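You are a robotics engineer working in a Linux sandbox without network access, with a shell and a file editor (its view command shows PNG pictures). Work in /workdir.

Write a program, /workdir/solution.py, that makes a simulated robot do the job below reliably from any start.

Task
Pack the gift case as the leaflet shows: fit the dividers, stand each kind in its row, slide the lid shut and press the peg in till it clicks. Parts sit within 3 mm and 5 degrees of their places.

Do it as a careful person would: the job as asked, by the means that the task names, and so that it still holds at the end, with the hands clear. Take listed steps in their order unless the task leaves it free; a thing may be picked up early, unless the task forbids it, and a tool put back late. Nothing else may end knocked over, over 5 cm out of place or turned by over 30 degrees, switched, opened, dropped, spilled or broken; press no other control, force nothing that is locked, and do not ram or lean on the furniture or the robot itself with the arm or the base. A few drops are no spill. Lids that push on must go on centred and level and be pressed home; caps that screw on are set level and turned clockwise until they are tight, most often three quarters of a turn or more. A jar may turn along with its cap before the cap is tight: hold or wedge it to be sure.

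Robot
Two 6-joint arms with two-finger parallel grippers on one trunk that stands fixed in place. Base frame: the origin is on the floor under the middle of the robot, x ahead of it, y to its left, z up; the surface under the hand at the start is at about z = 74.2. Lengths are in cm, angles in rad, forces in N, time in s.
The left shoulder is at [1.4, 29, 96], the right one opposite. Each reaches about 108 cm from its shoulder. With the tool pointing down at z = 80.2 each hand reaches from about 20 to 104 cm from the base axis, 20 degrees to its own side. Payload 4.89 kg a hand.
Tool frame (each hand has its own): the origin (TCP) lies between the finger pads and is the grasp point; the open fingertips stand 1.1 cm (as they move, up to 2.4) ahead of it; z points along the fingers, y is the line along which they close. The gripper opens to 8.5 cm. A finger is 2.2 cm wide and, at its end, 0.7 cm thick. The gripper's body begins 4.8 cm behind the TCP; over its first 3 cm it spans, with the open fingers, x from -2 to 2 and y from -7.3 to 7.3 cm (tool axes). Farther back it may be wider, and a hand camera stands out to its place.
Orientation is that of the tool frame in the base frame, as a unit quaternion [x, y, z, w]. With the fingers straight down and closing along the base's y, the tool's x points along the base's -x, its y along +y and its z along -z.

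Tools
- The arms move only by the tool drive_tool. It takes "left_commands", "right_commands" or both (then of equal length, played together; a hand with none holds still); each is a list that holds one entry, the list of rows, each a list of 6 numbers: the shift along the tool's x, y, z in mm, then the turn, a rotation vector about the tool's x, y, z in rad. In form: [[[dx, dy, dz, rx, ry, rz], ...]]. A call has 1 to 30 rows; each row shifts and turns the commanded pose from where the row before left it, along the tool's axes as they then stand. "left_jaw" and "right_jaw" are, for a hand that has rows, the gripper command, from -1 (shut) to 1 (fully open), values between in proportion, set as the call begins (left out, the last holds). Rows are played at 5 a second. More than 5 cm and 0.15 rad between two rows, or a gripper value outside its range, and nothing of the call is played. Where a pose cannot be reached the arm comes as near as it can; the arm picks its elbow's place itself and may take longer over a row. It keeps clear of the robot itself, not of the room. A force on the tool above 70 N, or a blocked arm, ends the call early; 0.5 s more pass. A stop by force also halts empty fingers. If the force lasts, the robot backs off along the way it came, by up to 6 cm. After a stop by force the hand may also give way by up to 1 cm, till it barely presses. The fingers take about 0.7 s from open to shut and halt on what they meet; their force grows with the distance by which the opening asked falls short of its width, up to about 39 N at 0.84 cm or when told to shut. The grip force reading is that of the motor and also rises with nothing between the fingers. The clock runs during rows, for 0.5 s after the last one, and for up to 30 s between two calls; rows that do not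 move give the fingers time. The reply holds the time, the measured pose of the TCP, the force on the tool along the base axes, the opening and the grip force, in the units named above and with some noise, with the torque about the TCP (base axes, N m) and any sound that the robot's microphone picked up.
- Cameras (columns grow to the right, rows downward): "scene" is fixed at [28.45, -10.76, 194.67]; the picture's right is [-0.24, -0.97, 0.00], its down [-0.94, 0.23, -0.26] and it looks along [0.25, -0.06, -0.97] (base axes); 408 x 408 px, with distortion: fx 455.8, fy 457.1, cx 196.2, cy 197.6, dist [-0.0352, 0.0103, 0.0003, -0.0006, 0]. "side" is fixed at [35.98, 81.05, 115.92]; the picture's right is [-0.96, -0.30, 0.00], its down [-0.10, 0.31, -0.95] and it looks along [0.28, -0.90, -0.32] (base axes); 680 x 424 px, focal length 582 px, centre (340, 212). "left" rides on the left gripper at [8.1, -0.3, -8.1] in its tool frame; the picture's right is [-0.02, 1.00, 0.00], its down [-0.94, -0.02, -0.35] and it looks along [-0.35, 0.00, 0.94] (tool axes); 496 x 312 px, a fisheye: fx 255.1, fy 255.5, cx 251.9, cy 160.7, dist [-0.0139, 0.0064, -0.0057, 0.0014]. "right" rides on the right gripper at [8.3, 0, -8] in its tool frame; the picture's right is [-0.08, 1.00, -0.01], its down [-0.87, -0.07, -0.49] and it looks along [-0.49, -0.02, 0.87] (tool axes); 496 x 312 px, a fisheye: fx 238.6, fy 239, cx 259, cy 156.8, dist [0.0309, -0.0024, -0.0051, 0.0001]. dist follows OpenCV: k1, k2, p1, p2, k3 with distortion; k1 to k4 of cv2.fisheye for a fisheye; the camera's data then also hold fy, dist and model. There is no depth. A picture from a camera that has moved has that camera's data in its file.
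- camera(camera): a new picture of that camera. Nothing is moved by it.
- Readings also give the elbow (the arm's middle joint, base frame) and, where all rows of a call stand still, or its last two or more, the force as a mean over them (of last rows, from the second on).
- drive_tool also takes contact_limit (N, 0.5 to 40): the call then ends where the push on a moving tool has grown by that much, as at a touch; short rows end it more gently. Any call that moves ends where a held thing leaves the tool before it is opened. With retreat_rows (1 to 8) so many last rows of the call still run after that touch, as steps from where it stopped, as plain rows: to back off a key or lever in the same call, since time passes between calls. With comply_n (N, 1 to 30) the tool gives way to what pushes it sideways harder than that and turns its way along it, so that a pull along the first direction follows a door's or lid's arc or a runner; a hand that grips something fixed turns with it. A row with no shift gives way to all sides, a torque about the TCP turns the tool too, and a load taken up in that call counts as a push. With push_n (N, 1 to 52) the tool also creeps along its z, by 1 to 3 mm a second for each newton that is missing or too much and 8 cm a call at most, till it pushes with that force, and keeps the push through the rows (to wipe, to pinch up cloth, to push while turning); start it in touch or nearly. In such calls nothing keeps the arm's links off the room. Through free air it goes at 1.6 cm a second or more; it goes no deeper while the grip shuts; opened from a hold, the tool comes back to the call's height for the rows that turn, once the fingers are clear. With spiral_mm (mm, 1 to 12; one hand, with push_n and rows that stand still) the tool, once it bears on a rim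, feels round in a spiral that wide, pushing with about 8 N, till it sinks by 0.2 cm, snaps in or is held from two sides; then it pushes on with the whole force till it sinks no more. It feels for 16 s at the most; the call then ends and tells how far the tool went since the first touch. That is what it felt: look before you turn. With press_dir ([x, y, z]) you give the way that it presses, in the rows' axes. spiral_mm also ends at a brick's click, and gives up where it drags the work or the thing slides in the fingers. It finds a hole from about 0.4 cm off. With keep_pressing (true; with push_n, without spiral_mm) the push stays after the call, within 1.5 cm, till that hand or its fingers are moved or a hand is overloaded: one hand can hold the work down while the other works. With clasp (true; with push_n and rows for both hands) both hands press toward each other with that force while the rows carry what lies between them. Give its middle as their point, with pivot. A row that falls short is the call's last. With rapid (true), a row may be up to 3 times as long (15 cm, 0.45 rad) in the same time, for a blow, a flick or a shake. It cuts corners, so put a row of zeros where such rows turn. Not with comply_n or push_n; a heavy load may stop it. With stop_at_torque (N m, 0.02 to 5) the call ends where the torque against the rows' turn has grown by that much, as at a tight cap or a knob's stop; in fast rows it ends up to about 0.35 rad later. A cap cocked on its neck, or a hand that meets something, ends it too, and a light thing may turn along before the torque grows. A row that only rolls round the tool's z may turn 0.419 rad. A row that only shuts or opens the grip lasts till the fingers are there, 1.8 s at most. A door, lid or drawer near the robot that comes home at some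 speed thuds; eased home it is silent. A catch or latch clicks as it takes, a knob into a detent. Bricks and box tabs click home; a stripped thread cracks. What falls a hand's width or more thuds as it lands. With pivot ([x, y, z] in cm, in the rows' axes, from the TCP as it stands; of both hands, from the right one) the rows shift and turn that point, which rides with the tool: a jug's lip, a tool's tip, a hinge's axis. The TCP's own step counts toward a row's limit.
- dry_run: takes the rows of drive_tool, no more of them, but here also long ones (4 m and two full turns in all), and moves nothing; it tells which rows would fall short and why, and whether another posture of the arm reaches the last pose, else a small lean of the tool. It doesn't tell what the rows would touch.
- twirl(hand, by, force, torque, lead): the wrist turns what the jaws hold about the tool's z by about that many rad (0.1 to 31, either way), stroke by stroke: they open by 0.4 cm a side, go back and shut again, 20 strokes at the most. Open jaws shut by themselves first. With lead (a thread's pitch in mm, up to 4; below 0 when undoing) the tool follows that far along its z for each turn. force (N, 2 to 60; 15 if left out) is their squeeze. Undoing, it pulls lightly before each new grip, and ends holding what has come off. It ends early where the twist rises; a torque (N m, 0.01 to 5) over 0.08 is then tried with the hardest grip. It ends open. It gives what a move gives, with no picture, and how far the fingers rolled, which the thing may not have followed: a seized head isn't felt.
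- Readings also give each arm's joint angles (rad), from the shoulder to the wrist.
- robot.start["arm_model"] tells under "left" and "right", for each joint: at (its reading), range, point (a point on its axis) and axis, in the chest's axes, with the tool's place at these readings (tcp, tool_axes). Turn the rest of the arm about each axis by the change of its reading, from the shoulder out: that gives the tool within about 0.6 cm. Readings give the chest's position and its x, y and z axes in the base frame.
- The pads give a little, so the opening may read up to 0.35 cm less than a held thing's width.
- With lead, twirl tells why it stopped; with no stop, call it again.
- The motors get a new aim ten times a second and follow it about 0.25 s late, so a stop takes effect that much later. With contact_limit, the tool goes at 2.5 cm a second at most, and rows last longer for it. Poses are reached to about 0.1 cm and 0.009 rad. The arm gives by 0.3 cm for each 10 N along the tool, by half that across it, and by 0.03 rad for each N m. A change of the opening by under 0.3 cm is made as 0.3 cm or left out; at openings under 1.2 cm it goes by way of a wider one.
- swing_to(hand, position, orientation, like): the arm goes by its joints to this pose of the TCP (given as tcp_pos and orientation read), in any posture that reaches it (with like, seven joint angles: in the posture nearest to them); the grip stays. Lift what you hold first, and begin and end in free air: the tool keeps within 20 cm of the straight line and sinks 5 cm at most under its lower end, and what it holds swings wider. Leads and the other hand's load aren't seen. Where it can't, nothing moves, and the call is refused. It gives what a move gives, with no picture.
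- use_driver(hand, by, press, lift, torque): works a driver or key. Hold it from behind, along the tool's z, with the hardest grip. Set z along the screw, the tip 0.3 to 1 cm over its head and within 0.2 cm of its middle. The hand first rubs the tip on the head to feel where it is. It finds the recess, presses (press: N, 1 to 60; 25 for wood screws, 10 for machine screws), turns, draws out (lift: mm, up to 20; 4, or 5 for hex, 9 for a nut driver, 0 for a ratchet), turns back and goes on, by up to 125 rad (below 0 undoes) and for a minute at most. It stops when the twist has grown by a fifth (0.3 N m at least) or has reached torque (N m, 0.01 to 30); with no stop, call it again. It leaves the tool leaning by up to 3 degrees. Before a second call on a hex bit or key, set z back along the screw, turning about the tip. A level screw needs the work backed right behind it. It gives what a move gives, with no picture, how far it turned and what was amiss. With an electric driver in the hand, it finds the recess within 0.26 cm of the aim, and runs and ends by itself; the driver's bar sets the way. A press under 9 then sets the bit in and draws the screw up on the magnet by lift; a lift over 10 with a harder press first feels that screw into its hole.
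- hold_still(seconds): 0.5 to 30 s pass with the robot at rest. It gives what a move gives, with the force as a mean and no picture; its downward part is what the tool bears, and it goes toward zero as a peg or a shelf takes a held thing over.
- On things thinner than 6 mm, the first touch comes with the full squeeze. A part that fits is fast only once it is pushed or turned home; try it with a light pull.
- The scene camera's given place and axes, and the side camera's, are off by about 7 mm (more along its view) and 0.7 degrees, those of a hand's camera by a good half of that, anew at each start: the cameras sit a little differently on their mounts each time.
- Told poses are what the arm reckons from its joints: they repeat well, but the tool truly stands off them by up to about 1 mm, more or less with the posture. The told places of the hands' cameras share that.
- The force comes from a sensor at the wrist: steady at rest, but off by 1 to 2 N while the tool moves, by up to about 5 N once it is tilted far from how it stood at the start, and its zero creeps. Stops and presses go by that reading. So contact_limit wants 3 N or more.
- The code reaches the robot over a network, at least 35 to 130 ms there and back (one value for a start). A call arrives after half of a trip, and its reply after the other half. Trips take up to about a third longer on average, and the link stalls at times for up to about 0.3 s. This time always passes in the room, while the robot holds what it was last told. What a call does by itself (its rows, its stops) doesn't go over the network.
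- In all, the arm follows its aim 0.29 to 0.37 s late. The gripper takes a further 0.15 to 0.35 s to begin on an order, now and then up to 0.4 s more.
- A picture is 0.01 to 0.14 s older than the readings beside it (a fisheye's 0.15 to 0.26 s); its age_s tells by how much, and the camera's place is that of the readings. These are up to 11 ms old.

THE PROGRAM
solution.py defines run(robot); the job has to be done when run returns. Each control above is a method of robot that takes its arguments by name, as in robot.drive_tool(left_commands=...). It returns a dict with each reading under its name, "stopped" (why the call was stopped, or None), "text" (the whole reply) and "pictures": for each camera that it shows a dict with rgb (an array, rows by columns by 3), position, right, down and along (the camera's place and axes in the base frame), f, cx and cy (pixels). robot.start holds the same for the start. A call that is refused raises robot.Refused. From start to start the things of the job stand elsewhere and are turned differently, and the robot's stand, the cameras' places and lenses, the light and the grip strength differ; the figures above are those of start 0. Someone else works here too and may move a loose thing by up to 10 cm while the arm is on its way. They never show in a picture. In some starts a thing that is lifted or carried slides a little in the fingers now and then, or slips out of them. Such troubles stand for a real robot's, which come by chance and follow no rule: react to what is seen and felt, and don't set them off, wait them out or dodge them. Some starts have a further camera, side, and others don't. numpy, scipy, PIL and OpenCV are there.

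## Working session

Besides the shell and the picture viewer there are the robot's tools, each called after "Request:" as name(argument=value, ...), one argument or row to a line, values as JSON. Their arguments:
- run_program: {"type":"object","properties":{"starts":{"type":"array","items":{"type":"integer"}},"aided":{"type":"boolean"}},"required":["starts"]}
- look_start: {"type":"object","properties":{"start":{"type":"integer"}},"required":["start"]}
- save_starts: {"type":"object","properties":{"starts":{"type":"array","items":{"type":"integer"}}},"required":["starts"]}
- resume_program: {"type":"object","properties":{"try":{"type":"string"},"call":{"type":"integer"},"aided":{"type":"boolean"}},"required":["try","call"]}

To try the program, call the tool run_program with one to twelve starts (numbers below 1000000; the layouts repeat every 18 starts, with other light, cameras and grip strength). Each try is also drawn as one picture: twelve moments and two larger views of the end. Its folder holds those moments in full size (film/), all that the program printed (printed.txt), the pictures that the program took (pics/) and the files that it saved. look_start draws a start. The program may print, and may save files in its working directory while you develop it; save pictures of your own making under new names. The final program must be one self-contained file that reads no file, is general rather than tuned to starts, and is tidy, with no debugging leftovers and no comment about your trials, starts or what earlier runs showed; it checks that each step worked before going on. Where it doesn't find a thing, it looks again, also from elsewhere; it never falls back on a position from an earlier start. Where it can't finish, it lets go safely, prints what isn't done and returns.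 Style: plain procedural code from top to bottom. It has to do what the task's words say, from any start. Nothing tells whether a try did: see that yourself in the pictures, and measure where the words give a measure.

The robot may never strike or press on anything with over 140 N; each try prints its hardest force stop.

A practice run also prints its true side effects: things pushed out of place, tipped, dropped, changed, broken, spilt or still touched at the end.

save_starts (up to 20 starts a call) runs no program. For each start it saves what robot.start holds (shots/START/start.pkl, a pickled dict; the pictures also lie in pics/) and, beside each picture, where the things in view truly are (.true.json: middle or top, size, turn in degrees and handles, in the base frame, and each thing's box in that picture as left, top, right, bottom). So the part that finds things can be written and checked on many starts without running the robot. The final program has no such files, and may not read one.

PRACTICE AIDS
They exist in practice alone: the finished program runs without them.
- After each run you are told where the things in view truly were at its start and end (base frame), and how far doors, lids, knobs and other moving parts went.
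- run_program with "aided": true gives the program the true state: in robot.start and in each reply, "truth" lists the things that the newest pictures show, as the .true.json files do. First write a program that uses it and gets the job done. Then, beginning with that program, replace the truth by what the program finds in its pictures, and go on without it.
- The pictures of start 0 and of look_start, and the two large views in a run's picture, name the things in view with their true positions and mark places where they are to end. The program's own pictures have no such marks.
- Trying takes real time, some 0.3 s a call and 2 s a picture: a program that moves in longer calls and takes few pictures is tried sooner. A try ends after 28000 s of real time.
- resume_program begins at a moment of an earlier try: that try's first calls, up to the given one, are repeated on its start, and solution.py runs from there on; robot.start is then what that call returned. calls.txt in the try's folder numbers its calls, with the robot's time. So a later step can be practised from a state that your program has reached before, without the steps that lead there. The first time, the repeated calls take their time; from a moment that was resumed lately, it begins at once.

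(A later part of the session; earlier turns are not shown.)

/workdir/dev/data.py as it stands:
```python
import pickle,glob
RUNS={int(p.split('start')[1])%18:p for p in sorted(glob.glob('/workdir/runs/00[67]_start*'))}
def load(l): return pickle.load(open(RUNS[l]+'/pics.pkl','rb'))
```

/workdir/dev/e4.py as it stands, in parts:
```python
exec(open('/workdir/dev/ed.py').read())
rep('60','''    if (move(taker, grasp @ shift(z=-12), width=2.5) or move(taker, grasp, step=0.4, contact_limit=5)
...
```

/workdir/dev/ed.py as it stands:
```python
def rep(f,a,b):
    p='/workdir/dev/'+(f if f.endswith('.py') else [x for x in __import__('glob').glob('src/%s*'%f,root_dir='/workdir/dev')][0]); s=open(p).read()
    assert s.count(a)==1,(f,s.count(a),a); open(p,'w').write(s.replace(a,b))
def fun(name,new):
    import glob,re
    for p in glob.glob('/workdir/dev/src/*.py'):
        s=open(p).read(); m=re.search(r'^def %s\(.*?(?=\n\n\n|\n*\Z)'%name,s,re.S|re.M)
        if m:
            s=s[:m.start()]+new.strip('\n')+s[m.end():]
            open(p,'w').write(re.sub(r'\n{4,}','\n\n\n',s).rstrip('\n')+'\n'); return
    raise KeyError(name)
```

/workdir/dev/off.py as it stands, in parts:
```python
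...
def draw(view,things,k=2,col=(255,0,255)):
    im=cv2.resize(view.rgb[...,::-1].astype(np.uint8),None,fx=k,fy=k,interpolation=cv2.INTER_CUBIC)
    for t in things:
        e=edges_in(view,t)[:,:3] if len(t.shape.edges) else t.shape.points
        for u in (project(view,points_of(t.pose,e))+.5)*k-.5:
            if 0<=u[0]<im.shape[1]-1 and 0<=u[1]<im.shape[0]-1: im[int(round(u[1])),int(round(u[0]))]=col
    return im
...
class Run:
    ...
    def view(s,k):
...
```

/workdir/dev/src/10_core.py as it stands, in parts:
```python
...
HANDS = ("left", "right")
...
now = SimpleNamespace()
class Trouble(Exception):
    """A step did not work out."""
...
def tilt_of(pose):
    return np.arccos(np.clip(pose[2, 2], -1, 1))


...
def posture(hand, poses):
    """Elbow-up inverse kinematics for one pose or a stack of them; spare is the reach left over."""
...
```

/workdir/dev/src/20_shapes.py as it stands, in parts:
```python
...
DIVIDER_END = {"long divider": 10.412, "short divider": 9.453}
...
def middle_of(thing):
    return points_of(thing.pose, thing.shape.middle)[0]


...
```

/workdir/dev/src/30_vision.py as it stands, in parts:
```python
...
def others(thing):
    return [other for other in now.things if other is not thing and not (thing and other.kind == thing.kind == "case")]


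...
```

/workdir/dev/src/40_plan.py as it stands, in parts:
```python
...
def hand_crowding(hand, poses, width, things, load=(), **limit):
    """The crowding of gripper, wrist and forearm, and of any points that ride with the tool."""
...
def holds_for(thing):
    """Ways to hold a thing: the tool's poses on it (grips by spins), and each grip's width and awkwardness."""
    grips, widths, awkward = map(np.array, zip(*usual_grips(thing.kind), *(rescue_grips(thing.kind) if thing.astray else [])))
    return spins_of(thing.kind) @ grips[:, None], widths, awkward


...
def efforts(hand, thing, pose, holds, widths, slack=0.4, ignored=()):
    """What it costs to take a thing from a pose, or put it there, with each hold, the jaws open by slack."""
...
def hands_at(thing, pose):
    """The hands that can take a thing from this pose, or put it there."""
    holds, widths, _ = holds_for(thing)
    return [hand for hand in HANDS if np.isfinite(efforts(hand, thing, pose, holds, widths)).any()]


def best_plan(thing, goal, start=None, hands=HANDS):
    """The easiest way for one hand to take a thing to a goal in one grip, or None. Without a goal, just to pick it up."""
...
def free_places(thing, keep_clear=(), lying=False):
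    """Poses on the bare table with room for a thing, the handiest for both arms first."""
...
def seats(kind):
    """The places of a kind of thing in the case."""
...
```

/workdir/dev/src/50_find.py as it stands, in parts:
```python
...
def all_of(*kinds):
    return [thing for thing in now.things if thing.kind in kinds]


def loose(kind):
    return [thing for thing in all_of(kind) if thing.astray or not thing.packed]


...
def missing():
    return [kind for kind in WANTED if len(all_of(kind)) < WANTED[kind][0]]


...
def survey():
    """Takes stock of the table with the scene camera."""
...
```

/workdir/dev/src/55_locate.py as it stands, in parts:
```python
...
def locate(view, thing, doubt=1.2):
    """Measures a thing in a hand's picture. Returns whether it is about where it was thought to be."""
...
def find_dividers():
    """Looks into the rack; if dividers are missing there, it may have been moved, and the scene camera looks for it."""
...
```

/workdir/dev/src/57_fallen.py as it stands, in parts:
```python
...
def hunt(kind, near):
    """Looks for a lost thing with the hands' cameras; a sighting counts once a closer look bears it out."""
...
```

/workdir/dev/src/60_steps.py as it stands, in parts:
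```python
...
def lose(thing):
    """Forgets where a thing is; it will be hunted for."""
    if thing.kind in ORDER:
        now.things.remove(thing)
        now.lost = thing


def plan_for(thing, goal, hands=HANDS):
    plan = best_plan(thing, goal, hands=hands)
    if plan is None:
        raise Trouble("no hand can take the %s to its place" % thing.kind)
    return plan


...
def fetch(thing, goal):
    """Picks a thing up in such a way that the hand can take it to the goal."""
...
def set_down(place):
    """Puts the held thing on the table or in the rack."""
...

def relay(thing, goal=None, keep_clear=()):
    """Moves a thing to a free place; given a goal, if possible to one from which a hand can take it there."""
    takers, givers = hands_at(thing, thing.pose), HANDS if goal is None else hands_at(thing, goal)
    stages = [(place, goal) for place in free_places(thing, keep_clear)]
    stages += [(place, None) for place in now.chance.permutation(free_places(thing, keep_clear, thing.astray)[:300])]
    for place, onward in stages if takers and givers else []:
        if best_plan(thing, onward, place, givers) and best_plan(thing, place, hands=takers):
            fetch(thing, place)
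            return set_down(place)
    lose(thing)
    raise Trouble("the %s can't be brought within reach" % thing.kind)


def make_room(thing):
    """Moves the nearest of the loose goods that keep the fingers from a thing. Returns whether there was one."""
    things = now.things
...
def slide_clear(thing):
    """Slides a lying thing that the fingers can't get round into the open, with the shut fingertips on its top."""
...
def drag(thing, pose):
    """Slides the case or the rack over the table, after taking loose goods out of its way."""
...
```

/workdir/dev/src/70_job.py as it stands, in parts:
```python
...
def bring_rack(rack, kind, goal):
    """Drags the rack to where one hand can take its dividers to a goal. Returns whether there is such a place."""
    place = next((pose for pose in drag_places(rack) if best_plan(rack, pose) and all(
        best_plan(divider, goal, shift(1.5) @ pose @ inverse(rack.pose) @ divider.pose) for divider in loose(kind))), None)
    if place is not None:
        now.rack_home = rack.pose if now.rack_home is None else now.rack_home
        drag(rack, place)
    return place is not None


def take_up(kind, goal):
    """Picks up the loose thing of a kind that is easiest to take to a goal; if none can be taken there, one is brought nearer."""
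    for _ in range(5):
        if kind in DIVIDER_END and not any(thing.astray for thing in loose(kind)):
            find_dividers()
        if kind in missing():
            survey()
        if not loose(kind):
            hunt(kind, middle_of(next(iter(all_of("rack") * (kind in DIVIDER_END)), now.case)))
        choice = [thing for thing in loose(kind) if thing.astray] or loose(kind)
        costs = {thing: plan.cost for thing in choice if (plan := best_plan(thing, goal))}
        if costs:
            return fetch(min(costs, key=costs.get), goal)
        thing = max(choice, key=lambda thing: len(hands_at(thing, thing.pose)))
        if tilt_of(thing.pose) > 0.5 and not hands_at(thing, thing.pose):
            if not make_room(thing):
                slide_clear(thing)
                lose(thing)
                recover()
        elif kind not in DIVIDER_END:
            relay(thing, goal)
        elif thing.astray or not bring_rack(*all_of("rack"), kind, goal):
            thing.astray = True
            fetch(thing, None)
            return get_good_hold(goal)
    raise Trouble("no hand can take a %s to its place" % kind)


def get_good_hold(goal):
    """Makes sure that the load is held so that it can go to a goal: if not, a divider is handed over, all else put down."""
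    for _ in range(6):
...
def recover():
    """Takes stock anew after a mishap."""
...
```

```bash
cd /workdir && cat > dev/t40.py <<'E'
exec(open('/workdir/dev/off.py').read())
R=Run('031_start362')
for k in (105,108):
    v=R.view(k); peg=loose('peg')[0]; goal=now.case.pose@seats('peg')[0]
    for step in (0,1):
        print(k,step,peg.pose[:3,3],peg.pose[:3,2],[ (h,(p:=best_plan(peg,goal,hands=[h])) and round(p.cost,2)) for h in HANDS])
        holds,w,a=holds_for(peg)
        for h in HANDS: print('  ',h,efforts(h,peg,peg.pose,holds,w).min(1)[:4],efforts(h,peg,goal,holds,w).min(1)[:4])
        t=peg.pose@holds[:4]; ok=(abs(t[...,2,1])<.05)&(t[...,2,2]<-.45)
        print('  spare',posture('right',t[ok]).spare,posture('right',t[ok]).roll, hand_crowding('right',t[ok],2.2,others(peg)))
        locate(v,peg)
E
python3 dev/t40.py; cat dev/src/10_core.py
```

```text
105 0 [ 56.81 -20.    74.16] [-1.    0.   -0.03] [('left', None), ('right', np.float64(6.13))]
   left [inf inf inf inf] [inf inf inf inf]
   right [ inf 3.46 1.61 1.65] [1.52 2.33  inf  inf]
  spare [-99.    52.12  52.47  51.57] [ 2.99  2.96 -0.19 -0.2 ] [ inf 1.13 1.16 1.18]
105 1 [ 56.89 -19.94  74.16] [-1.   -0.07 -0.03] [('left', None), ('right', None)]
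   left [inf inf inf inf] [inf inf inf inf]
   right [ inf  inf 1.61 1.64] [1.52 2.33  inf  inf]
  spare [-99.   -99.    53.02  52.01] [ 3.05  3.04 -0.12 -0.12] [ inf 1.13 1.16 1.18]
108 0 [ 56.87 -20.18  74.16] [-1.    0.02 -0.03] [('left', None), ('right', np.float64(6.05))]
   left [inf inf inf inf] [inf inf inf inf]
   right [ inf 3.34 1.61 1.65] [1.54 2.38  inf  inf]
  spare [50.33 51.9  52.28 51.41] [ 2.97  2.94 -0.22 -0.22] [ inf 1.13 1.16 1.18]
108 1 [ 56.92 -20.01  74.16] [-1.   -0.04 -0.03] [('left', None), ('right', None)]
   left [inf inf inf inf] [inf inf inf inf]
   right [ inf  inf 1.61 1.64] [1.54 2.38  inf  inf]
  spare [-99.   -99.    52.8   51.83] [ 3.03  3.01 -0.14 -0.15] [ inf 1.13 1.16 1.18]
"""Packs the gift case: dividers, three rows of goods, sliding lid, locking peg.

Lengths are in cm and angles in rad. A pose is a 4 x 4 matrix in the base frame.
"""
from collections import Counter
from dataclasses import make_dataclass
from functools import lru_cache
from types import SimpleNamespace

import cv2
import numpy as np
from scipy.optimize import least_squares
from scipy.spatial import ConvexHull
from scipy.spatial.transform import Rotation

HANDS = ("left", "right")
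SIDE = {"left": 1.0, "right": -1.0}
OTHER = {"left": "right", "right": "left"}
PARKING = {"left": (34, 36), "right": (34, -36)}
FULL_OPENING = 8.52
FINGERS_DOWN = np.diag([-1.0, 1.0, -1.0, 1.0])

# What the program knows at the moment: the robot, its last readings and the things on the table.
now = SimpleNamespace()


class Trouble(Exception):
    """A step did not work out."""


class DeadEnd(Exception):
    """The job can't be finished."""


# ---------------------------------------------------------------- poses

def shift(x=0.0, y=0.0, z=0.0):
    pose = np.eye(4)
    pose[:3, 3] = x, y, z
    return pose


def turn(x=0.0, y=0.0, z=0.0):
    pose = np.eye(4)
    pose[:3, :3] = cv2.Rodrigues(np.array([x, y, z], float))[0]
    return pose


def inverse(pose):
    return np.linalg.inv(pose)


def apply(pose, points):
    return np.asarray(points, float) @ pose[:3, :3].T + pose[:3, 3]


def length(vector):
    return np.linalg.norm(vector, axis=-1)


def unit(vector):
    return vector / np.maximum(length(vector), 1e-12)[..., None]


def wrap(angle):
    return (angle + np.pi) % (2 * np.pi) - np.pi


def heading(pose):
    return np.arctan2(pose[1, 0], pose[0, 0])


def rotation_of(pose):
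    return Rotation.from_matrix(pose[:3, :3]).as_rotvec()


def tilt_of(pose):
    return np.arccos(np.clip(pose[2, 2], -1, 1))


def at_height(pose, z):
    return shift(z=z - pose[2, 3]) @ pose


def swing(start, end):
    """The shortest rotation vector that takes one unit vector to another."""
    axis = np.cross(start, end)
    return unit(axis) * np.arctan2(length(axis), np.dot(start, end))


# ---------------------------------------------------------------- arms

UPPER_ARM, FOREARM, WRIST_OFFSET, WRIST_LINK, TOOL_LENGTH = 42.5, 39.2, 13.4, 10.0, 24.2


def posture(hand, poses):
    """Elbow-up inverse kinematics for one pose or a stack of them; spare is the reach left over."""
    side, base = SIDE[hand], now.shoulder[hand]
    along = poses[..., :3, 2]
    wrist = poses[..., :3, 3] - TOOL_LENGTH * along
    out = wrist - base
    bearing = np.arctan2(out[..., 1], out[..., 0])
    bearing = bearing + side * np.arcsin(WRIST_OFFSET / np.maximum(length(out[..., :2]), WRIST_OFFSET))
    normal = np.stack([-np.sin(bearing), np.cos(bearing), 0 * bearing], -1)
    link = unit(np.cross(along, normal))
    knuckle = wrist - WRIST_LINK * link
    forearm_end = knuckle + side * WRIST_OFFSET * normal
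    span = length(forearm_end - base)
    line = unit(forearm_end - base)
    ahead = np.minimum((span ** 2 + UPPER_ARM ** 2 - FOREARM ** 2) / (2 * span), UPPER_ARM)[..., None]
    elbow = base + line * ahead + np.cross(line, normal) * np.sqrt(UPPER_ARM ** 2 - ahead ** 2)
    roll = np.arctan2(-(poses[..., :3, 1] * link).sum(-1), -(poses[..., :3, 0] * link).sum(-1))
    spare = UPPER_ARM + FOREARM - span
    sound = (span > 20) & (abs(roll) < 2.98) & (abs((along * normal).sum(-1)) < 0.9) & (abs(bearing) < 1.9)
    sound &= np.minimum(*(length(joint[..., :2] - PARKING[OTHER[hand]]) for joint in (wrist, forearm_end))) > 24
    return SimpleNamespace(spare=np.where(sound, spare, -99.0), yaw=bearing + roll, roll=roll,
                           wrist=wrist, knuckle=knuckle, forearm_end=forearm_end, elbow=elbow)


def reaches(hand, poses, spare=0.5):
    return posture(hand, poses).spare > spare


def within_reach(hand, pose, pivot=None):
    """The pose, leant back toward the shoulder about a pivot as far as the arm needs."""
    pivot = pose[:3, 3] if pivot is None else pivot
    axis = unit(np.cross(pivot - now.shoulder[hand], [0, 0, 1]))
    leant = np.array([shift(*pivot) @ turn(*lean * axis) @ shift(*-pivot) @ pose for lean in np.arange(0, 0.9, 0.03)])
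    return leant[np.argmax(reaches(hand, leant))]


def tool(hand):
    pose = shift(*now.reply[hand + "_tcp_pos"] - now.bias[hand])
    pose[:3, :3] = Rotation.from_quat(now.reply[hand + "_orientation"]).as_matrix()
    return pose


def opening(hand):
    return now.reply[hand + "_width"]


def force(hand):
    return np.array(now.reply.get(hand + "_mean force", now.reply[hand + "_wrist_force"]))


def coordinates(hand, pose):
    """Place, lean and yaw of a tool pose; the yaw is counted the way the wrist has to turn to get there."""
    lean = swing([0, 0, -1.0], pose[:3, 2])
    yaw = heading(turn(*-lean) @ pose @ FINGERS_DOWN)
    wound = posture(hand, pose).yaw
    return np.r_[pose[:3, 3], apply(turn(z=-yaw), lean)[:2], wound + wrap(yaw - wound)]


def between(hand, start, end, step):
    """Poses from start (left out) to end, a row's worth apart."""
    a, b = coordinates(hand, start), coordinates(hand, end)
    count = int(max(1, np.ceil(length((b - a)[:3]) / step), np.ceil(length((b - a)[3:]) / 0.145)))
    while True:
        poses = [shift(*c[:3]) @ turn(z=c[5]) @ turn(*c[3:5]) @ FINGERS_DOWN for c in np.linspace(a, b, count + 1)]
        if max(length(rotation_of(inverse(p) @ q)) for p, q in zip(poses, poses[1:])) < min(0.148, 0.06 * step):
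            return poses[1:]
        count += 1 + count // 10


def drive(hand, rows, **options):
    now.reply = now.robot.drive_tool(**{hand + "_commands": [np.asarray(rows, float).tolist()]}, **options)
    now.clicks += any(sound in str(now.reply.get("heard")) for sound in ("click", "snap"))
    return now.reply["stopped"]


def move(hand, *goals, step=4.5, rest=0, width=None, **options):
    """Takes the tool through the goals in straight lines. Returns why it stopped early, or None."""
    poses = [now.aim[hand]]
    for goal in goals:
        if abs(goal - poses[-1]).max() > 1e-4:
            poses += between(hand, poses[-1], goal, step)
    poses += [goals[-1]] * max(rest, width is not None and len(poses) < 2)
    steps = [inverse(p) @ q for p, q in zip(poses, poses[1:])]
    rows = [np.r_[10 * s[:3, 3], rotation_of(s)] for s in steps]
    if width is not None:
        options[hand + "_jaw"] = float(np.clip(2 * width / FULL_OPENING - 1, -1, 1))
    stopped = None
    while rows and not stopped:
        stopped = drive(hand, rows[:30], **options)
        rows = rows[30:]
    # The commanded pose is not reported: it is tracked here, and drawn toward the measured one.
    error = inverse(goals[-1]) @ tool(hand)
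    if stopped or length(error[:3, 3]) > 0.3 or length(rotation_of(error)) > 0.025:
        now.aim[hand] = tool(hand)
    else:
        now.aim[hand] = goals[-1] @ shift(*0.35 * error[:3, 3]) @ turn(*0.35 * rotation_of(error))
    return stopped


def set_opening(hand, width):
    drive(hand, [[0] * 6], **{hand + "_jaw": float(np.clip(2 * width / FULL_OPENING - 1, -1, 1))})
    return opening(hand)


def settle(seconds=0.6):
    now.reply = now.robot.hold_still(seconds=seconds)


def begin(robot):
    vars(now).clear()
    now.robot, now.reply = robot, robot.start
    chest = np.array(robot.start["chest position"])
    now.shoulder = {hand: chest + robot.start["arm_model"][hand]["point"][0] for hand in HANDS}
    now.camera_fix = {camera: np.zeros(6) for camera in ("scene",) + HANDS}
    now.bias = {camera: np.zeros(3) for camera in now.camera_fix}
    now.aim = {hand: tool(hand) for hand in HANDS}
    now.scale, now.table, now.table_colour = 1.0, 74.2, (3.0, 0.03, 100, 140)
    now.wall, now.chance = np.array([0, -1.0, 200]), np.random.default_rng(0)
    now.things, now.ruled_out, now.balance, now.clicks = [], [], {}, 0
    now.case = now.held = now.lost = now.rack_home = now.good_stand = None
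```

```bash
cd /workdir && python3 - <<'E'
exec(open('/workdir/dev/ed.py').read())
rep('10','''class DeadEnd(Exception):''','''class NoGrip(Trouble):
    """No hand can take a thing as it lies."""


class DeadEnd(Exception):''')
rep('10','from dataclasses import','from contextlib import suppress\nfrom dataclasses import')
rep('10','from types import','from itertools import islice\nfrom types import')
rep('60','raise Trouble("no hand can take the %s to its place"','raise NoGrip("no hand can take the %s to its place"')
fun('relay','''
def relay(thing, goal=None, keep_clear=()):
    """Moves a thing to a free place; given a goal, if possible to one from which a hand can easily take it there."""
    takers, givers = hands_at(thing, thing.pose), HANDS if goal is None else hands_at(thing, goal)
    stages = [(place, goal) for place in free_places(thing, keep_clear)]
    stages += [(place, None) for place in now.chance.permutation(free_places(thing, keep_clear, thing.astray)[:300])]
    options = ((onward is None, away.cost + there.cost, place) for place, onward in stages if takers and givers
               and (away := best_plan(thing, onward, place, givers)) and (there := best_plan(thing, place, hands=takers)))
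    best = min(islice(options, 6), key=lambda option: option[:2], default=None)
    if best is None:
        lose(thing)
        raise Trouble("the %s can't be brought within reach" % thing.kind)
    fetch(thing, best[2])
    set_down(best[2])
''')
fun('take_up','''
def take_up(kind, goal):
    """Picks up the loose thing of a kind that is easiest to take to a goal; if none can be taken there, one is brought nearer."""
    if kind in DIVIDER_END and not any(thing.astray for thing in loose(kind)):
        find_dividers()
    for _ in range(6):
        if kind in missing():
            survey()
        if not loose(kind):
            hunt(kind, middle_of(next(iter(all_of("rack") * (kind in DIVIDER_END)), now.case)))
        choice = [thing for thing in loose(kind) if thing.astray] or loose(kind)
        costs = {thing: plan.cost for thing in choice if (plan := best_plan(thing, goal))}
        # A closer look may show that a grip won't do after all; the next round goes by what it showed.
        with suppress(NoGrip):
            if costs:
                return fetch(min(costs, key=costs.get), goal)
            thing = max(choice, key=lambda thing: len(hands_at(thing, thing.pose)))
            if tilt_of(thing.pose) > 0.5 and not hands_at(thing, thing.pose):
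                if not make_room(thing):
                    slide_clear(thing)
                    lose(thing)
                    recover()
            elif kind not in DIVIDER_END:
                relay(thing, goal)
            elif thing.astray or not bring_rack(*all_of("rack"), kind, goal):
                thing.astray = True
                fetch(thing, None)
                return get_good_hold(goal)
    raise Trouble("no hand can take a %s to its place" % kind)
''')
rep('70','''        drag(rack, place)
''','''        drag(rack, place)
        find_dividers()
''')
E
awk '$1>1325 && $1<1515' runs/031_start360/log.txt | cut -c1-200; echo; awk '$1>1085 && $1<1530' runs/031_start364/log.txt | cut -c1-260 | grep -v touch; cat dev/debug.py
```

```text
1330.0   locate lid right pic 115 True 4.11 err [-0.07  0.04  0.05] yaw 0.1 tilt 0.0/0
1335.5  gripped lid right cost 0.51 w 2.09 2.12 slack 2.40 hold [0.   0.   3.51] [ 0.  0. -1.]
1344.0   brought pic 116 err [-0.09 -0.06  0.08] yaw -0.5 tilt 0.1/0
1345.3   load pic 117 err [-0.09 -0.06  0.09] yaw -0.5 tilt 0.8/0
1348.2    touch [0.3 0.4 0.4] [ 44.   -21.6   88.19]
1352.3   load pic 118 err [-0.05  0.04  0.01] yaw -0.5 tilt 0.2/1
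1369.0    touch [ 2.  -1.  -0.6] [ 61.33 -19.74  88.12]
1377.8   load pic 119 err [-0.01  0.02  0.03] yaw -0.0 tilt 0.2/0
1379.7    touch [0.6 0.5 0. ] [ 44.74 -21.69  88.09]
1385.1   load pic 120 err [-0.04 -0.02  0.03] yaw -0.0 tilt 0.8/0
1386.8    touch [ 0.7  0.7 -0.8] [ 44.89 -21.58  88.42]
1392.3   load pic 121 err [-0.04 -0.05  0.07] yaw 0.5 tilt 0.8/1
1394.0    touch [-1.2  0.5 -0.1] [ 43.96 -21.71  87.85]
1398.1   load pic 122 err [ 0.02 -0.02 -0.01] yaw -0.2 tilt 0.5/0
1400.0    touch [ 0.3 -1.5 -0.4] [ 44.68 -21.28  88.21]
1405.6   load pic 123 err [-0.   -0.08  0.02] yaw -0.2 tilt 0.2/0
1407.5    touch [ 0.3  1.1 -1. ] [ 44.49 -21.82  88.15]
1412.5   load pic 124 err [-0.08  0.    0.08] yaw -0.2 tilt 0.2/0
1414.4    touch [-0.6  0.1  0. ] [ 44.06 -21.69  88.66]
1418.5   load pic 125 err [0.02 0.02 0.04] yaw 0.1 tilt 0.4/0
1420.4    touch [-0.3 -0.1 -0.4] [ 44.03 -21.66  87.66]
1423.5 !! TROUBLE the lid does not slide (pic 125)
1435.4   case left pic 126 0.98 err [-0.01 -0.01  0.03] yaw -0.3 tilt 0.0/0
1443.5 survey pic 127 case(69,-19|1.0) rack(78,11|2.3) lid(34,-36|4.1) leaf(95,-5|3.5) bloc(51,-49|3.0) peg(62,-37|3.2) clut(97,-76|7.4) missing []
1461.4   INSPECT pic 130 0.97 slid [ 0.04 -0.    0.  ] [ 0.   -0.48  0.  ] err [ 0.    0.03 -0.03] yaw 0.1 tilt 0.7/1
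1472.7   brought pic 131 err [-0.07 -0.01  0.03] yaw -0.3 tilt 0.2/0
1473.9   load pic 132 err [-0.06 -0.01  0.05] yaw -0.3 tilt 0.6/0
1496.8    touch [ 1.   0.1 -0.5] [ 68.06 -19.14  88.03]
1507.8   case right pic 133 0.98 err [-0.04  0.    0.03] yaw -0.4 tilt 0.0/0
1507.8   locate lid right pic 133 True 1.80 err [-0.03 -0.04  0.09] yaw -0.2 tilt 0.0/0
1507.8 PLACED lid 0.07
1507.8 FETCH peg [ 62.42 -37.16]
1513.3   locate peg right pic 134 True 3.28 err [-0.05 -0.03  0.  ] tilt 92.0/92

1086.0  gripped jar right cost 4.88 w 4.04 4.04 slack 0.70 hold [-0.83  0.    8.47] [ 0.72  0.   -0.7 ]
1087.3    STOP stopped in row 3 (right hand): the held thing left the tool; the commanded pose is now the [1.3 0.5 0.1] [ 69.72 -17.63  91.3 ]
1087.3    SOUND heard thud
1088.8 !! TROUBLE the right hand was held up on its way (pic 103)
1095.6   case right pic 104 0.85 err [-0.02 -0.05 -0.1 ] yaw -0.5 tilt 0.0/0
1095.6 HUNT jar [ 64.98 -17.6  100.1 ]
1128.9   EXAMINE jar [ 64.98 -17.6   78.13] pics 106 110 score 1.57 at [ 26.76 -11.62   3.76] err [-0.01  0.02 -0.12] tilt 0.0/0
1171.0   EXAMINE jar [ 63.19 -17.38  77.88] pics 111 115 score 1.54 at [ 26.76 -11.65   3.76] err [-0.03  0.02 -0.12] tilt 0.0/0
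1202.1 survey pic 117 case(73,10|0.8) rack(78,42|2.3) jar(63,-17|1.5) lid(89,-23|4.0) leaf(96,36|2.7) bloc(69,-24|3.1) tin(55,-4|3.0) tin(54,34|2.9) tin(90,2|2.3) peg(71,-37|3.1) clut(85,54|4.6) clut(87,30|3.9) clut(87,45|3.5) clut(88,36|3.2) clut(90,13|5.2) c
1221.9 survey pic 119 case(73,10|0.8) rack(78,42|2.3) jar(63,-17|1.5) lid(89,-23|4.0) leaf(96,36|2.7) bloc(69,-24|3.1) tin(55,-4|3.0) tin(54,34|2.9) tin(90,2|2.4) peg(71,-37|3.1) clut(85,54|4.9) clut(87,31|3.4) clut(87,46|3.6) clut(87,35|3.4) clut(90,14|5.5) c
1221.9 FETCH jar [ 63.17 -17.38]
1235.1   locate jar right pic 120 True 2.95 err [-0.05  0.   -0.12] tilt 0.0/0
1241.3   locate jar right pic 121 True 2.80 err [-0.02  0.01 -0.12] tilt 0.0/0
1247.5  gripped jar right cost 0.74 w 4.04 4.04 slack 2.40 hold [0.  0.  8.6] [ 0.  0. -1.]
1255.5   brought pic 122 err [-0.04  0.03 -0.17] tilt 0.2/0
1266.5   lower 0.02 [ 1.4  0.6 -1.8]
1274.7   case right pic 123 0.82 err [-0.01 -0.04 -0.1 ] yaw -0.5 tilt 0.0/0
1274.7 PLACED jar 0.14
1293.0 survey pic 125 case(73,10|0.8) rack(78,42|2.3) lid(89,-23|4.0) leaf(96,36|2.8) bloc(69,-24|3.1) tin(55,-4|3.0) tin(54,34|2.9) tin(90,2|2.4) peg(71,-37|3.1) clut(85,53|5.1) clut(86,31|3.1) clut(87,45|3.4) clut(90,13|5.2) clut(100,68|19.6) clut(91,21|4.1)
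1293.0 HUNT jar [73.17 10.06 79.4 ]
1328.0   EXAMINE jar [73.17 10.06 78.13] pics 127 131 score 0.79 at [ 6.59  0.24 10.54] err [0.32 0.19 5.86] tilt 6.1/0
1369.3   EXAMINE jar [87.5  35.75 78.13] pics 132 136 score 0.89 at [-16.15  28.5    5.98] err [13.12 15.63  2.11] tilt 96.1/0
1410.9   EXAMINE jar [90.   13.5  78.13] pics 137 141 score 1.53 at [-1.43 14.41  3.76] err [-0.03  0.07 -0.12] tilt 0.0/0
1454.2   EXAMINE jar [87.47 12.37 77.88] pics 142 146 score 1.48 at [-1.43 14.41  3.76] err [-0.04  0.07 -0.12] tilt 0.0/0
1471.4 survey pic 147 case(73,10|0.8) rack(78,42|2.3) jar(87,12|1.5) lid(89,-23|4.0) leaf(96,36|2.7) bloc(69,-24|3.1) tin(55,-4|3.0) tin(54,34|2.9) tin(90,2|2.4) peg(71,-37|3.1) clut(85,54|4.8) clut(86,31|3.0) clut(87,46|3.7) clut(88,35|3.3) clut(90,21|3.8) cl
1471.4 FETCH jar [87.46 12.37]
1487.8   locate tin left pic 148 True 2.57 err [-0.03 -0.   -0.12] tilt 0.0/0
1487.8   locate jar left pic 148 True 2.52 err [-0.03  0.03 -0.12] tilt 0.0/0
1493.8   locate tin left pic 149 True 2.41 err [-0.04  0.03 -0.12] tilt 0.0/0
1493.8   locate jar left pic 149 True 2.57 err [-0.04  0.02 -0.12] tilt 0.0/0
1500.0  gripped jar left cost 0.71 w 4.04 4.00 slack 2.40 hold [0.  0.  8.6] [ 0.  0. -1.]
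1507.2   brought pic 150 err [-0.03  0.02 -0.09] tilt 0.3/0
1518.0   lower 0.04 [ 0.1 -0.5 -1.5]
1525.4   case left pic 151 0.85 err [ 0.02 -0.06 -0.1 ] yaw -0.5 tilt 0.0/0
1525.4 PLACED jar 0.07
1525.4 FETCH tin [53.87 33.62]

# ======== development hooks (not part of the final program)
import pickle as _pk, time as _time, traceback as _tb
np.set_printoptions(precision=2, suppress=True, linewidth=170)
_L = open('log.txt', 'w'); _PICS = []; _TR = {}
def log(*a): print('%6.1f' % now.reply.get('time', 0), *[('%.2f' % x if isinstance(x, (float, np.floating)) else x) for x in a], file=_L, flush=True)
def _state():
    return dict(scale=now.scale, table=now.table, camera_fix=dict(now.camera_fix), table_edges=getattr(now, 'table_edges', None), table_colour=now.table_colour, balance=dict(now.balance), wall=now.wall,
                things=[(t.kind, t.pose, t.packed, t.shape if t.kind not in SHAPES else None) for t in now.things], flags=[(t.astray, t.shape is FALLEN.get(t.kind)) for t in now.things], held=now.held and now.held.thing in now.things and (now.held.hand, now.held.thing.kind, now.held.pose, now.things.index(now.held.thing)), bias=dict(now.bias))
class _R:
    def __init__(s, r): s.r = r; s.start = r.start; s.Refused = r.Refused
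    def __getattr__(s, n):
        def f(**k):
            r = getattr(s.r, n)(**k)
            if n == 'camera':
                P = dict(r['pictures'][k['camera']]); P.pop('rgb')
                P.update(cam=k['camera'], last={a: b for a, b in now.reply.items() if a not in ('pictures', 'text', 'truth')}, truth=r.get('truth'), state=_state())
                _PICS.append(P); _TR['t'] = r.get('truth') or []
            else:
                if r.get('stopped'): log('   touch' if 'as much as was asked' in r['stopped'] else '   STOP ' + r['stopped'][:90], *[np.array(r[h + q]) for h in HANDS if h + '_commands' in k for q in ('_wrist_force', '_tcp_pos')])
                for key in r:
                    if 'sound' in key or 'heard' in key: log('   SOUND', key, r[key])
            return r
        return f
def _err(t, pose=None):
    pose = t.pose if pose is None else pose
    c = points_of(pose, t.shape.middle + [.312 * (t.kind == 'case'), 0, 0])[0]
    T = [u for u in _TR.get('t', []) if t.kind in u['name'].replace('sliding', '')]
    if not T: return 'at %s' % c
    u = min(T, key=lambda u: length(c - u['centre']))
    yaw = '' if t.kind in TURNED else ' yaw %.1f' % np.degrees(wrap(2 * (heading(pose) - np.radians(u['yaw']))) / 2)
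    return 'err %s%s tilt %.1f/%s' % (c - u['centre'], yaw, np.degrees(tilt_of(pose)), u['tilt'])
def _hook(name, after=None, before=None):
    if name not in globals(): return
    f = globals()[name]
    def g(*a, **k):
        if before: before(*a, **k)
        r = f(*a, **k)
        if after: after(r, *a, **k)
        return r
    globals()[name] = g
def _ti(s, *a): Exception.__init__(s, *a); log('!! TROUBLE', *a, '(pic %d)' % (len(_PICS) - 1))
Trouble.__init__ = _ti
_hook('calibrate', lambda r: log('calibrated', '%.4f' % now.scale, now.table, now.case.score, now.bias['left'], now.bias['right'], _err(now.case), *[now.camera_fix[h] * [1, 1, 1, 57, 57, 57] for h in HANDS]))
_hook('survey', lambda r, *a, **k: log('survey pic', len(_PICS) - 1, ' '.join('%s(%.0f,%.0f|%.1f)' % (t.kind[:4], *t.pose[:2, 3], t.score or t.shape.size) for t in now.things if not t.packed), 'missing', missing()))
_hook('look_into_rack', lambda r, k: log('  dividers pic', len(_PICS) - 1, *['%s %.2f %s' % (t.kind[0], t.score, _err(t)[:30]) for t in riders(k)]))
_hook('examine', lambda r, v, k, p: log('  EXAMINE', k, p, 'pics', len(_PICS) - len(v), len(_PICS) - 1, 'score', r.score, 'at', apply(inverse(now.case.pose), middle_of(r)), _err(r)))
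_hook('inspect_load', lambda r: log('  INSPECT pic', len(_PICS) - 1, now.held.thing.score, 'slid', (inverse(_TR['p']) @ now.held.pose)[:3, 3], rotation_of(inverse(_TR['p']) @ now.held.pose) * 57, _err(now.held.thing)), lambda: _TR.update(p=now.held.pose))
_hook('plan_hand_over', lambda r, g: log('  HAND OVER from', now.held.hand, r[0][:3, 3], r[0][:3, 2]))
_hook('close_on', lambda r, t, p: log(' gripped', t.kind, p.hand, 'cost', p.cost, 'w', p.width, opening(p.hand), 'slack', p.wide - p.width, 'hold', p.hold[:3, 3], p.hold[:3, 2]))
_hook('locate', lambda r, v, t, *a, **k: t in now.things and (not t.packed or t.astray or not r or t.kind not in ROWS) and log('  locate', t.kind, v.camera, 'pic', len(_PICS) - 1, r, t.score, _err(t)))
_hook('locate_case', lambda r, v, *a, **k: log('  case', v.camera, 'pic', len(_PICS) - 1, now.case.score, _err(now.case)))
_hook('fetch', None, lambda t, *a, **k: log('FETCH', t.kind, t.pose[:2, 3]))
_hook('check_lid', lambda r: log('  load pic', len(_PICS) - 1, _err(now.held.thing)))
_hook('lower', lambda r, h, *a, **k: log('  lower', r, force(h)))
_run = run
def run(robot):
    t0 = _time.process_time()
    try: _run(_R(robot))
    except Exception: log(_tb.format_exc()); print(_tb.format_exc()[-100:])
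    log('END cpu', _time.process_time() - t0, 'MB', __import__('resource').getrusage(0).ru_maxrss // 1024)
    _pk.dump(dict(pics=_PICS, state=_state(), start={k: v for k, v in robot.start.items() if k != 'pictures'}), open('pics.pkl', 'wb'))

_hook('check_packing', lambda r, t: log('PLACED', t.kind, min(miss_of(t, s) for s in seats(t.kind)), *['ASTRAY ' + u.kind for u in now.things if u.astray]))
_hook('press_on', lambda r, h, *a: log('  pressed', r, now.clicks))
_hook('drag', None, lambda t, p: log('DRAG', t.kind, (p - t.pose)[:2, 3], np.degrees(wrap(heading(p) - heading(t.pose)))))
_hook('set_down', None, lambda p: log('SET DOWN', p[:2, 3]))
_hook('hunt', None, lambda k, p: log('HUNT', k, p))
_hook('bring_to', lambda r, s: log('  brought pic', len(_PICS) - 1, _err(now.held.thing)))
_hook('let_go', None, lambda p: now.held.thing.kind == 'peg' and log('  peg let go', (tool(now.held.hand) - holding_at(p))[:3, 3] @ now.case.pose[:3, :3]))
```

```bash
cd /workdir && for f in runs/02[23]_*/log.txt runs/031_*/log.txt runs/01[5-9]_*/log.txt runs/02[01]_*/log.txt; do n=$(grep -c "load pic" $f); [ $n -gt 0 ] && echo -n "$(echo $f | sed 's/runs.//;s/_start/:/;s/.log.txt//')=$n "; done; echo; sed -n 1,140p dev/src/20_shapes.py; grep -B3 "FETCH lid" runs/031_start360/log.txt
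```

```text
023:289=1 023:291=1 023:293=1 023:295=1 023:298=1 023:299=10 023:300=4 023:301=1 023:304=1 023:305=1 031:360=10 031:361=1 031:362=2 031:363=1 031:364=1 015:12=6 015:15=1 015:2=1 015:5=1 015:8=1 016:12=1 018:217=1 018:219=1 018:223=2 018:224=2 018:226=1 018:227=1 018:230=1 018:232=1 021:288=1 021:290=1 021:292=1 021:293=1 021:296=1 021:297=1 021:299=1 021:302=3 021:303=1 

# ---------------------------------------------------------------- shapes
# Every thing has its origin in the middle of its underside. All sizes are multiplied by now.scale.

INNER_X, INNER_Y, CLOSED_END, OPEN_END, OUTER_Y = 10.657, 9.742, -11.81, 12.435, 10.918
FLOOR, SILL, RIM, HOLE_X = 0.8, 9.7, 11.216, 11.55
CELL_X, CELL_Y = 7.2, 6.6
# Heights of the lid's underside in its groove, and of the peg's tip when it is just set in and when it is home.
GROOVE, PEG_SET, PEG_HOME = 9.79, 9.05, 8.32
PEG_TAPER = 0.035
DIVIDER_END = {"long divider": 10.412, "short divider": 9.453}
DIVIDER_TOP = 5.072
RACK_FLOOR, COMB_X, COMB_TOP, RACK_SLOTS = 0.6, 6.1, 2.0, 3.45 * np.array([-1.5, -0.5, 0.5, 1.5])
LID_X, LID_Y, PLATE, HANDLE_X, HANDLE_TOP, LID_HOLE_X = 11.5, 10.111, 0.6, 4.0, 2.834, 10.6
ROWS = {"bottle": CELL_Y, "jar": 0.0, "tin": -CELL_Y}
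# Round things as stacks of sections: lower radius, lower height, upper radius, upper height.
TURNED = {"bottle": [(2.4, 0, 2.4, 5.0), (2.4, 5.0, 1.3, 6.8), (1.375, 6.8, 1.375, 8.503)],
          "jar": [(2.4, 0, 2.4, 6.0), (2.15, 6.0, 2.15, 7.99)],
          "tin": [(2.44, 0, 2.44, 7.99)],
          "peg": [(0.4, 0, 0.4, 2.0), (0.9, 2.0, 0.9, 3.633)]}
# The rings that show on them from the side (ends, labels, caps): radius and height.
RINGS = {"bottle": [(2.4, 0), (2.4, 1.05), (2.4, 4.25), (1.375, 6.8), (1.375, 8.5)],
         "jar": [(2.4, 0), (2.4, 1.62), (2.4, 4.72), (2.15, 6.6), (2.15, 7.99)],
         "tin": [(2.4, 0), (2.4, 1.78), (2.4, 5.16), (2.4, 7.99)],
         "peg": [(0.4, 0), (0.9, 2.0), (0.9, 3.633)]}


def rectangle(x0, x1, y0, y1, z):
    return np.array([[x0, y0, z], [x1, y0, z], [x1, y1, z], [x0, y1, z]], float)


def circle(radius, z, count=16, x=0.0):
    angles = np.linspace(0, 2 * np.pi, count, endpoint=False)
    return np.c_[x + radius * np.cos(angles), radius * np.sin(angles), np.full(count, z)]


def grid(*axes):
    return np.stack(np.meshgrid(*axes, indexing="ij"), -1).reshape(-1, len(axes)).astype(float)


def loft(lower, upper, margin=0.0):
    """A convex solid between two rings of corners: its faces, points on its edges and the room it wants."""
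    sides = [*zip(lower, upper), *zip(lower, np.roll(lower, 1, 0)), *zip(upper, np.roll(upper, 1, 0))]
    points = np.vstack([np.linspace(a, b, 2 + int(0.8 * length(b - a) ** 0.7)) for a, b in sides])
    faces = np.unique(ConvexHull(np.vstack([lower, upper])).equations.round(5), axis=0)
    return SimpleNamespace(faces=faces, points=np.unique(points.round(4), axis=0), margin=margin)


def box(x0, x1, y0, y1, z0, z1, margin=0.0):
    return loft(rectangle(x0, x1, y0, y1, z0), rectangle(x0, x1, y0, y1, z1), margin)


def outline(corners, closed=True, spacing=0.5, lit=True):
    """Samples along a chain of edges: point, direction and whether the left side is sure to be the brighter."""
    corners = np.array(corners, float)
    samples = []
    for a, b in zip(corners[:None if closed else -1], np.roll(corners, -1, 0)):
        count = max(1, round(length(b - a) / spacing))
        samples += [np.r_[a + (b - a) * (k + 0.5) / count, unit(b - a), lit] for k in range(count)]
    return np.array(samples)


def shape(solids, edges=(), patches=()):
    """Solids take up room and hide things; edges and patches (tint, weight, points) show in pictures."""
    points = np.vstack([solid.points for solid in solids])
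    middle = np.array([0, 0, points[:, 2].max() / 2])
    return SimpleNamespace(solids=solids, points=points, middle=middle, size=length(points - middle).max(),
                           margins=np.concatenate([np.full(len(solid.points), solid.margin) for solid in solids]),
                           edges=np.vstack([np.zeros((0, 7)), *edges]), patches=patches)


def case_shape():
    half = [(CLOSED_END, OUTER_Y), (OPEN_END, OUTER_Y), (OPEN_END, INNER_Y), (-INNER_X, INNER_Y)]
    rim = [(x, -y, RIM) for x, y in half] + [(x, y, RIM) for x, y in half[::-1]]
    sill = rectangle(INNER_X, OPEN_END, -INNER_Y, INNER_Y, SILL)
    return shape([box(CLOSED_END, OPEN_END, -OUTER_Y, OUTER_Y, 0, FLOOR),
                  box(CLOSED_END, OPEN_END, INNER_Y, OUTER_Y, 0, RIM),
                  box(CLOSED_END, OPEN_END, -OUTER_Y, -INNER_Y, 0, RIM),
                  box(CLOSED_END, -INNER_X, -OUTER_Y, OUTER_Y, 0, RIM),
                  box(INNER_X, OPEN_END, -OUTER_Y, OUTER_Y, 0, SILL)],
                 [outline(rim), outline(sill[[1, 2]], False), outline(sill[[3, 0]], False),
                  outline(circle(0.45, SILL, 16, HOLE_X)[::-1])],
                 [("pale", 0.7, outline(rectangle(-11.2, 11.6, -10.3, 10.3, RIM), spacing=3)[:, :3]),
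                  ("pale", 0.3, grid([-3, 0, 3], [-3, 0, 3], [FLOOR])),
                  ("pale", -0.6, outline(rectangle(-14, 14.6, -13.1, 13.1, RIM), spacing=4)[:, :3])])


def lid_shape():
    arrow = [(x, y - 5.58, PLATE) for x, y in [(-5.8, 0), (-3.65, 1.2), (-3.65, 0.42), (1.75, 0.42),
                                               (1.75, -0.42), (-3.65, -0.42), (-3.65, -1.2)]]
    plate = rectangle(0.8 - LID_X, LID_X, -LID_Y, LID_Y, PLATE)
    return shape([box(-LID_X, LID_X, -LID_Y, LID_Y, 0, PLATE), box(-HANDLE_X, HANDLE_X, -1, 1, PLATE, HANDLE_TOP)],
                 [outline(plate, False), outline([(-LID_X, 9.7, PLATE), (-LID_X, -9.7, PLATE)], False, 1.0),
                  outline(arrow, spacing=0.3), outline(circle(0.47, PLATE, 16, LID_HOLE_X)[::-1])],
                 [("pale", 1.0, outline(rectangle(-9.7, 9.7, -8.5, 8.5, PLATE), spacing=3)[:, :3]),
                  ("dark", 0.3, grid([-2, 0, 2], [0], [1.7])),
                  ("dark", 0.2, grid([-4.5, -4, -2, 0], [-5.58], [PLATE])),
                  ("table", 0.8, outline(rectangle(-13.3, 13.3, -11.9, 11.9, PLATE), spacing=4)[:, :3])])


def divider_shape(end):
    ends = [outline([(x, y, 0.3), (x, y, DIVIDER_TOP)], False, lit=False) for x in (-end, end) for y in (-0.15, 0.15)]
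    return shape([box(-end, end, -0.15, 0.15, 0, DIVIDER_TOP)],
                 [outline(rectangle(-end, end, -0.15, 0.15, DIVIDER_TOP)), *ends],
                 [("pale", 0.5, grid(np.linspace(0.3 - end, end - 0.3, 24), [0], [DIVIDER_TOP]))])


def seated_shape(kind):
    """In the case a divider's ends are hidden, and the floor may be brighter than its top."""
    end = DIVIDER_END[kind] - 1
    sides = [outline([(-end, y, z), (end, y, z)], False, lit=False) for y, z in grid([-0.15, 0.15], [0.05, DIVIDER_TOP])]
    return shape(SHAPES[kind].solids, [outline(rectangle(-end, end, -0.15, 0.15, DIVIDER_TOP)), *sides])


def rack_shape():
    """The rack is known by the dividers that stand in it."""
    return shape([box(-10, 10, -6.5, 6.5, 0, RACK_FLOOR)] + [box(x - 0.8, x + 0.8, -6.3, 6.3, 0, COMB_TOP) for x in (-COMB_X, COMB_X)],
                 [outline(rectangle(-9.4, 9.4, y - 0.15, y + 0.15, RACK_FLOOR + DIVIDER_TOP), spacing=1) for y in RACK_SLOTS],
                 [("dark", 1.0, grid(np.linspace(-8.5, 8.5, 7), np.linspace(-5, 5, 7), [2.5])),
                  ("dark", -0.7, outline(rectangle(-12, 12, -8.5, 8.5, 2.5), spacing=3)[:, :3])])


def block_shape():
    """The little block with a hole that lies by the peg."""
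    return shape([box(-2, 2, -2, 2, 0, 2.25)], [outline(rectangle(-2, 2, -2, 2, 2.25), lit=False), outline(circle(0.45, 2.25, 12)[::-1])],
                 [("dark", 0.6, circle(1.2, 2.25, 8)), ("table", -1.0, circle(1.3, 2.25, 8)), ("table", 1.0, circle(3.8, 2.25, 10))])


def leaflet_shape():
    slope = [[15.5, 0, 25.5], [0, 1, 0]]
    return shape([loft(rectangle(0, 22, -21, 21, 0), rectangle(17, 22, -21, 21, 28), 1.0)],
                 [outline(np.array([[1, 21], [0, 21], [0, -21], [1, -21]]) @ slope, False, 1)],
                 [("pale", 1.0, grid([0.07, 0.3, 0.55, 0.8], np.linspace(-18, 18, 10)) @ slope),
                  ("table", 0.5, grid([-2], np.linspace(-20, 20, 10), [0])),
                  ("table", 0.5, grid([0.1, 0.25, 0.4], [-25, 25]) @ slope)])


def turned_shape(kind, tint, chamfer):
    sections = TURNED[kind]
    top_radius, top = sections[-1][2:]
1301.5   lower 0.05 [-0.4 -0.1  1.5]
1310.3   case left pic 113 0.98 err [-0.04 -0.07  0.03] yaw -0.2 tilt 0.0/0
1310.3 PLACED tin 0.08
1310.3 FETCH lid [ 73.74 -56.07]
```

```bash
cd /workdir && cat > dev/t41.py <<'E'
exec(open('/workdir/dev/off.py').read())
R=Run('031_start364'); v=R.view(117); a=draw(v,now.things,2)
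R=Run('031_start360'); ims=[]
for k in (117,119):
    v=R.view(k); ims.append(cv2.resize(draw(v,[now.case,now.held.thing],2),None,fx=.654,fy=.654,interpolation=cv2.INTER_AREA)[:408])
cv2.imwrite('v/a.png',np.hstack([a,np.vstack(ims)]))
E
python3 dev/t41.py
```

```text
(no output)
```

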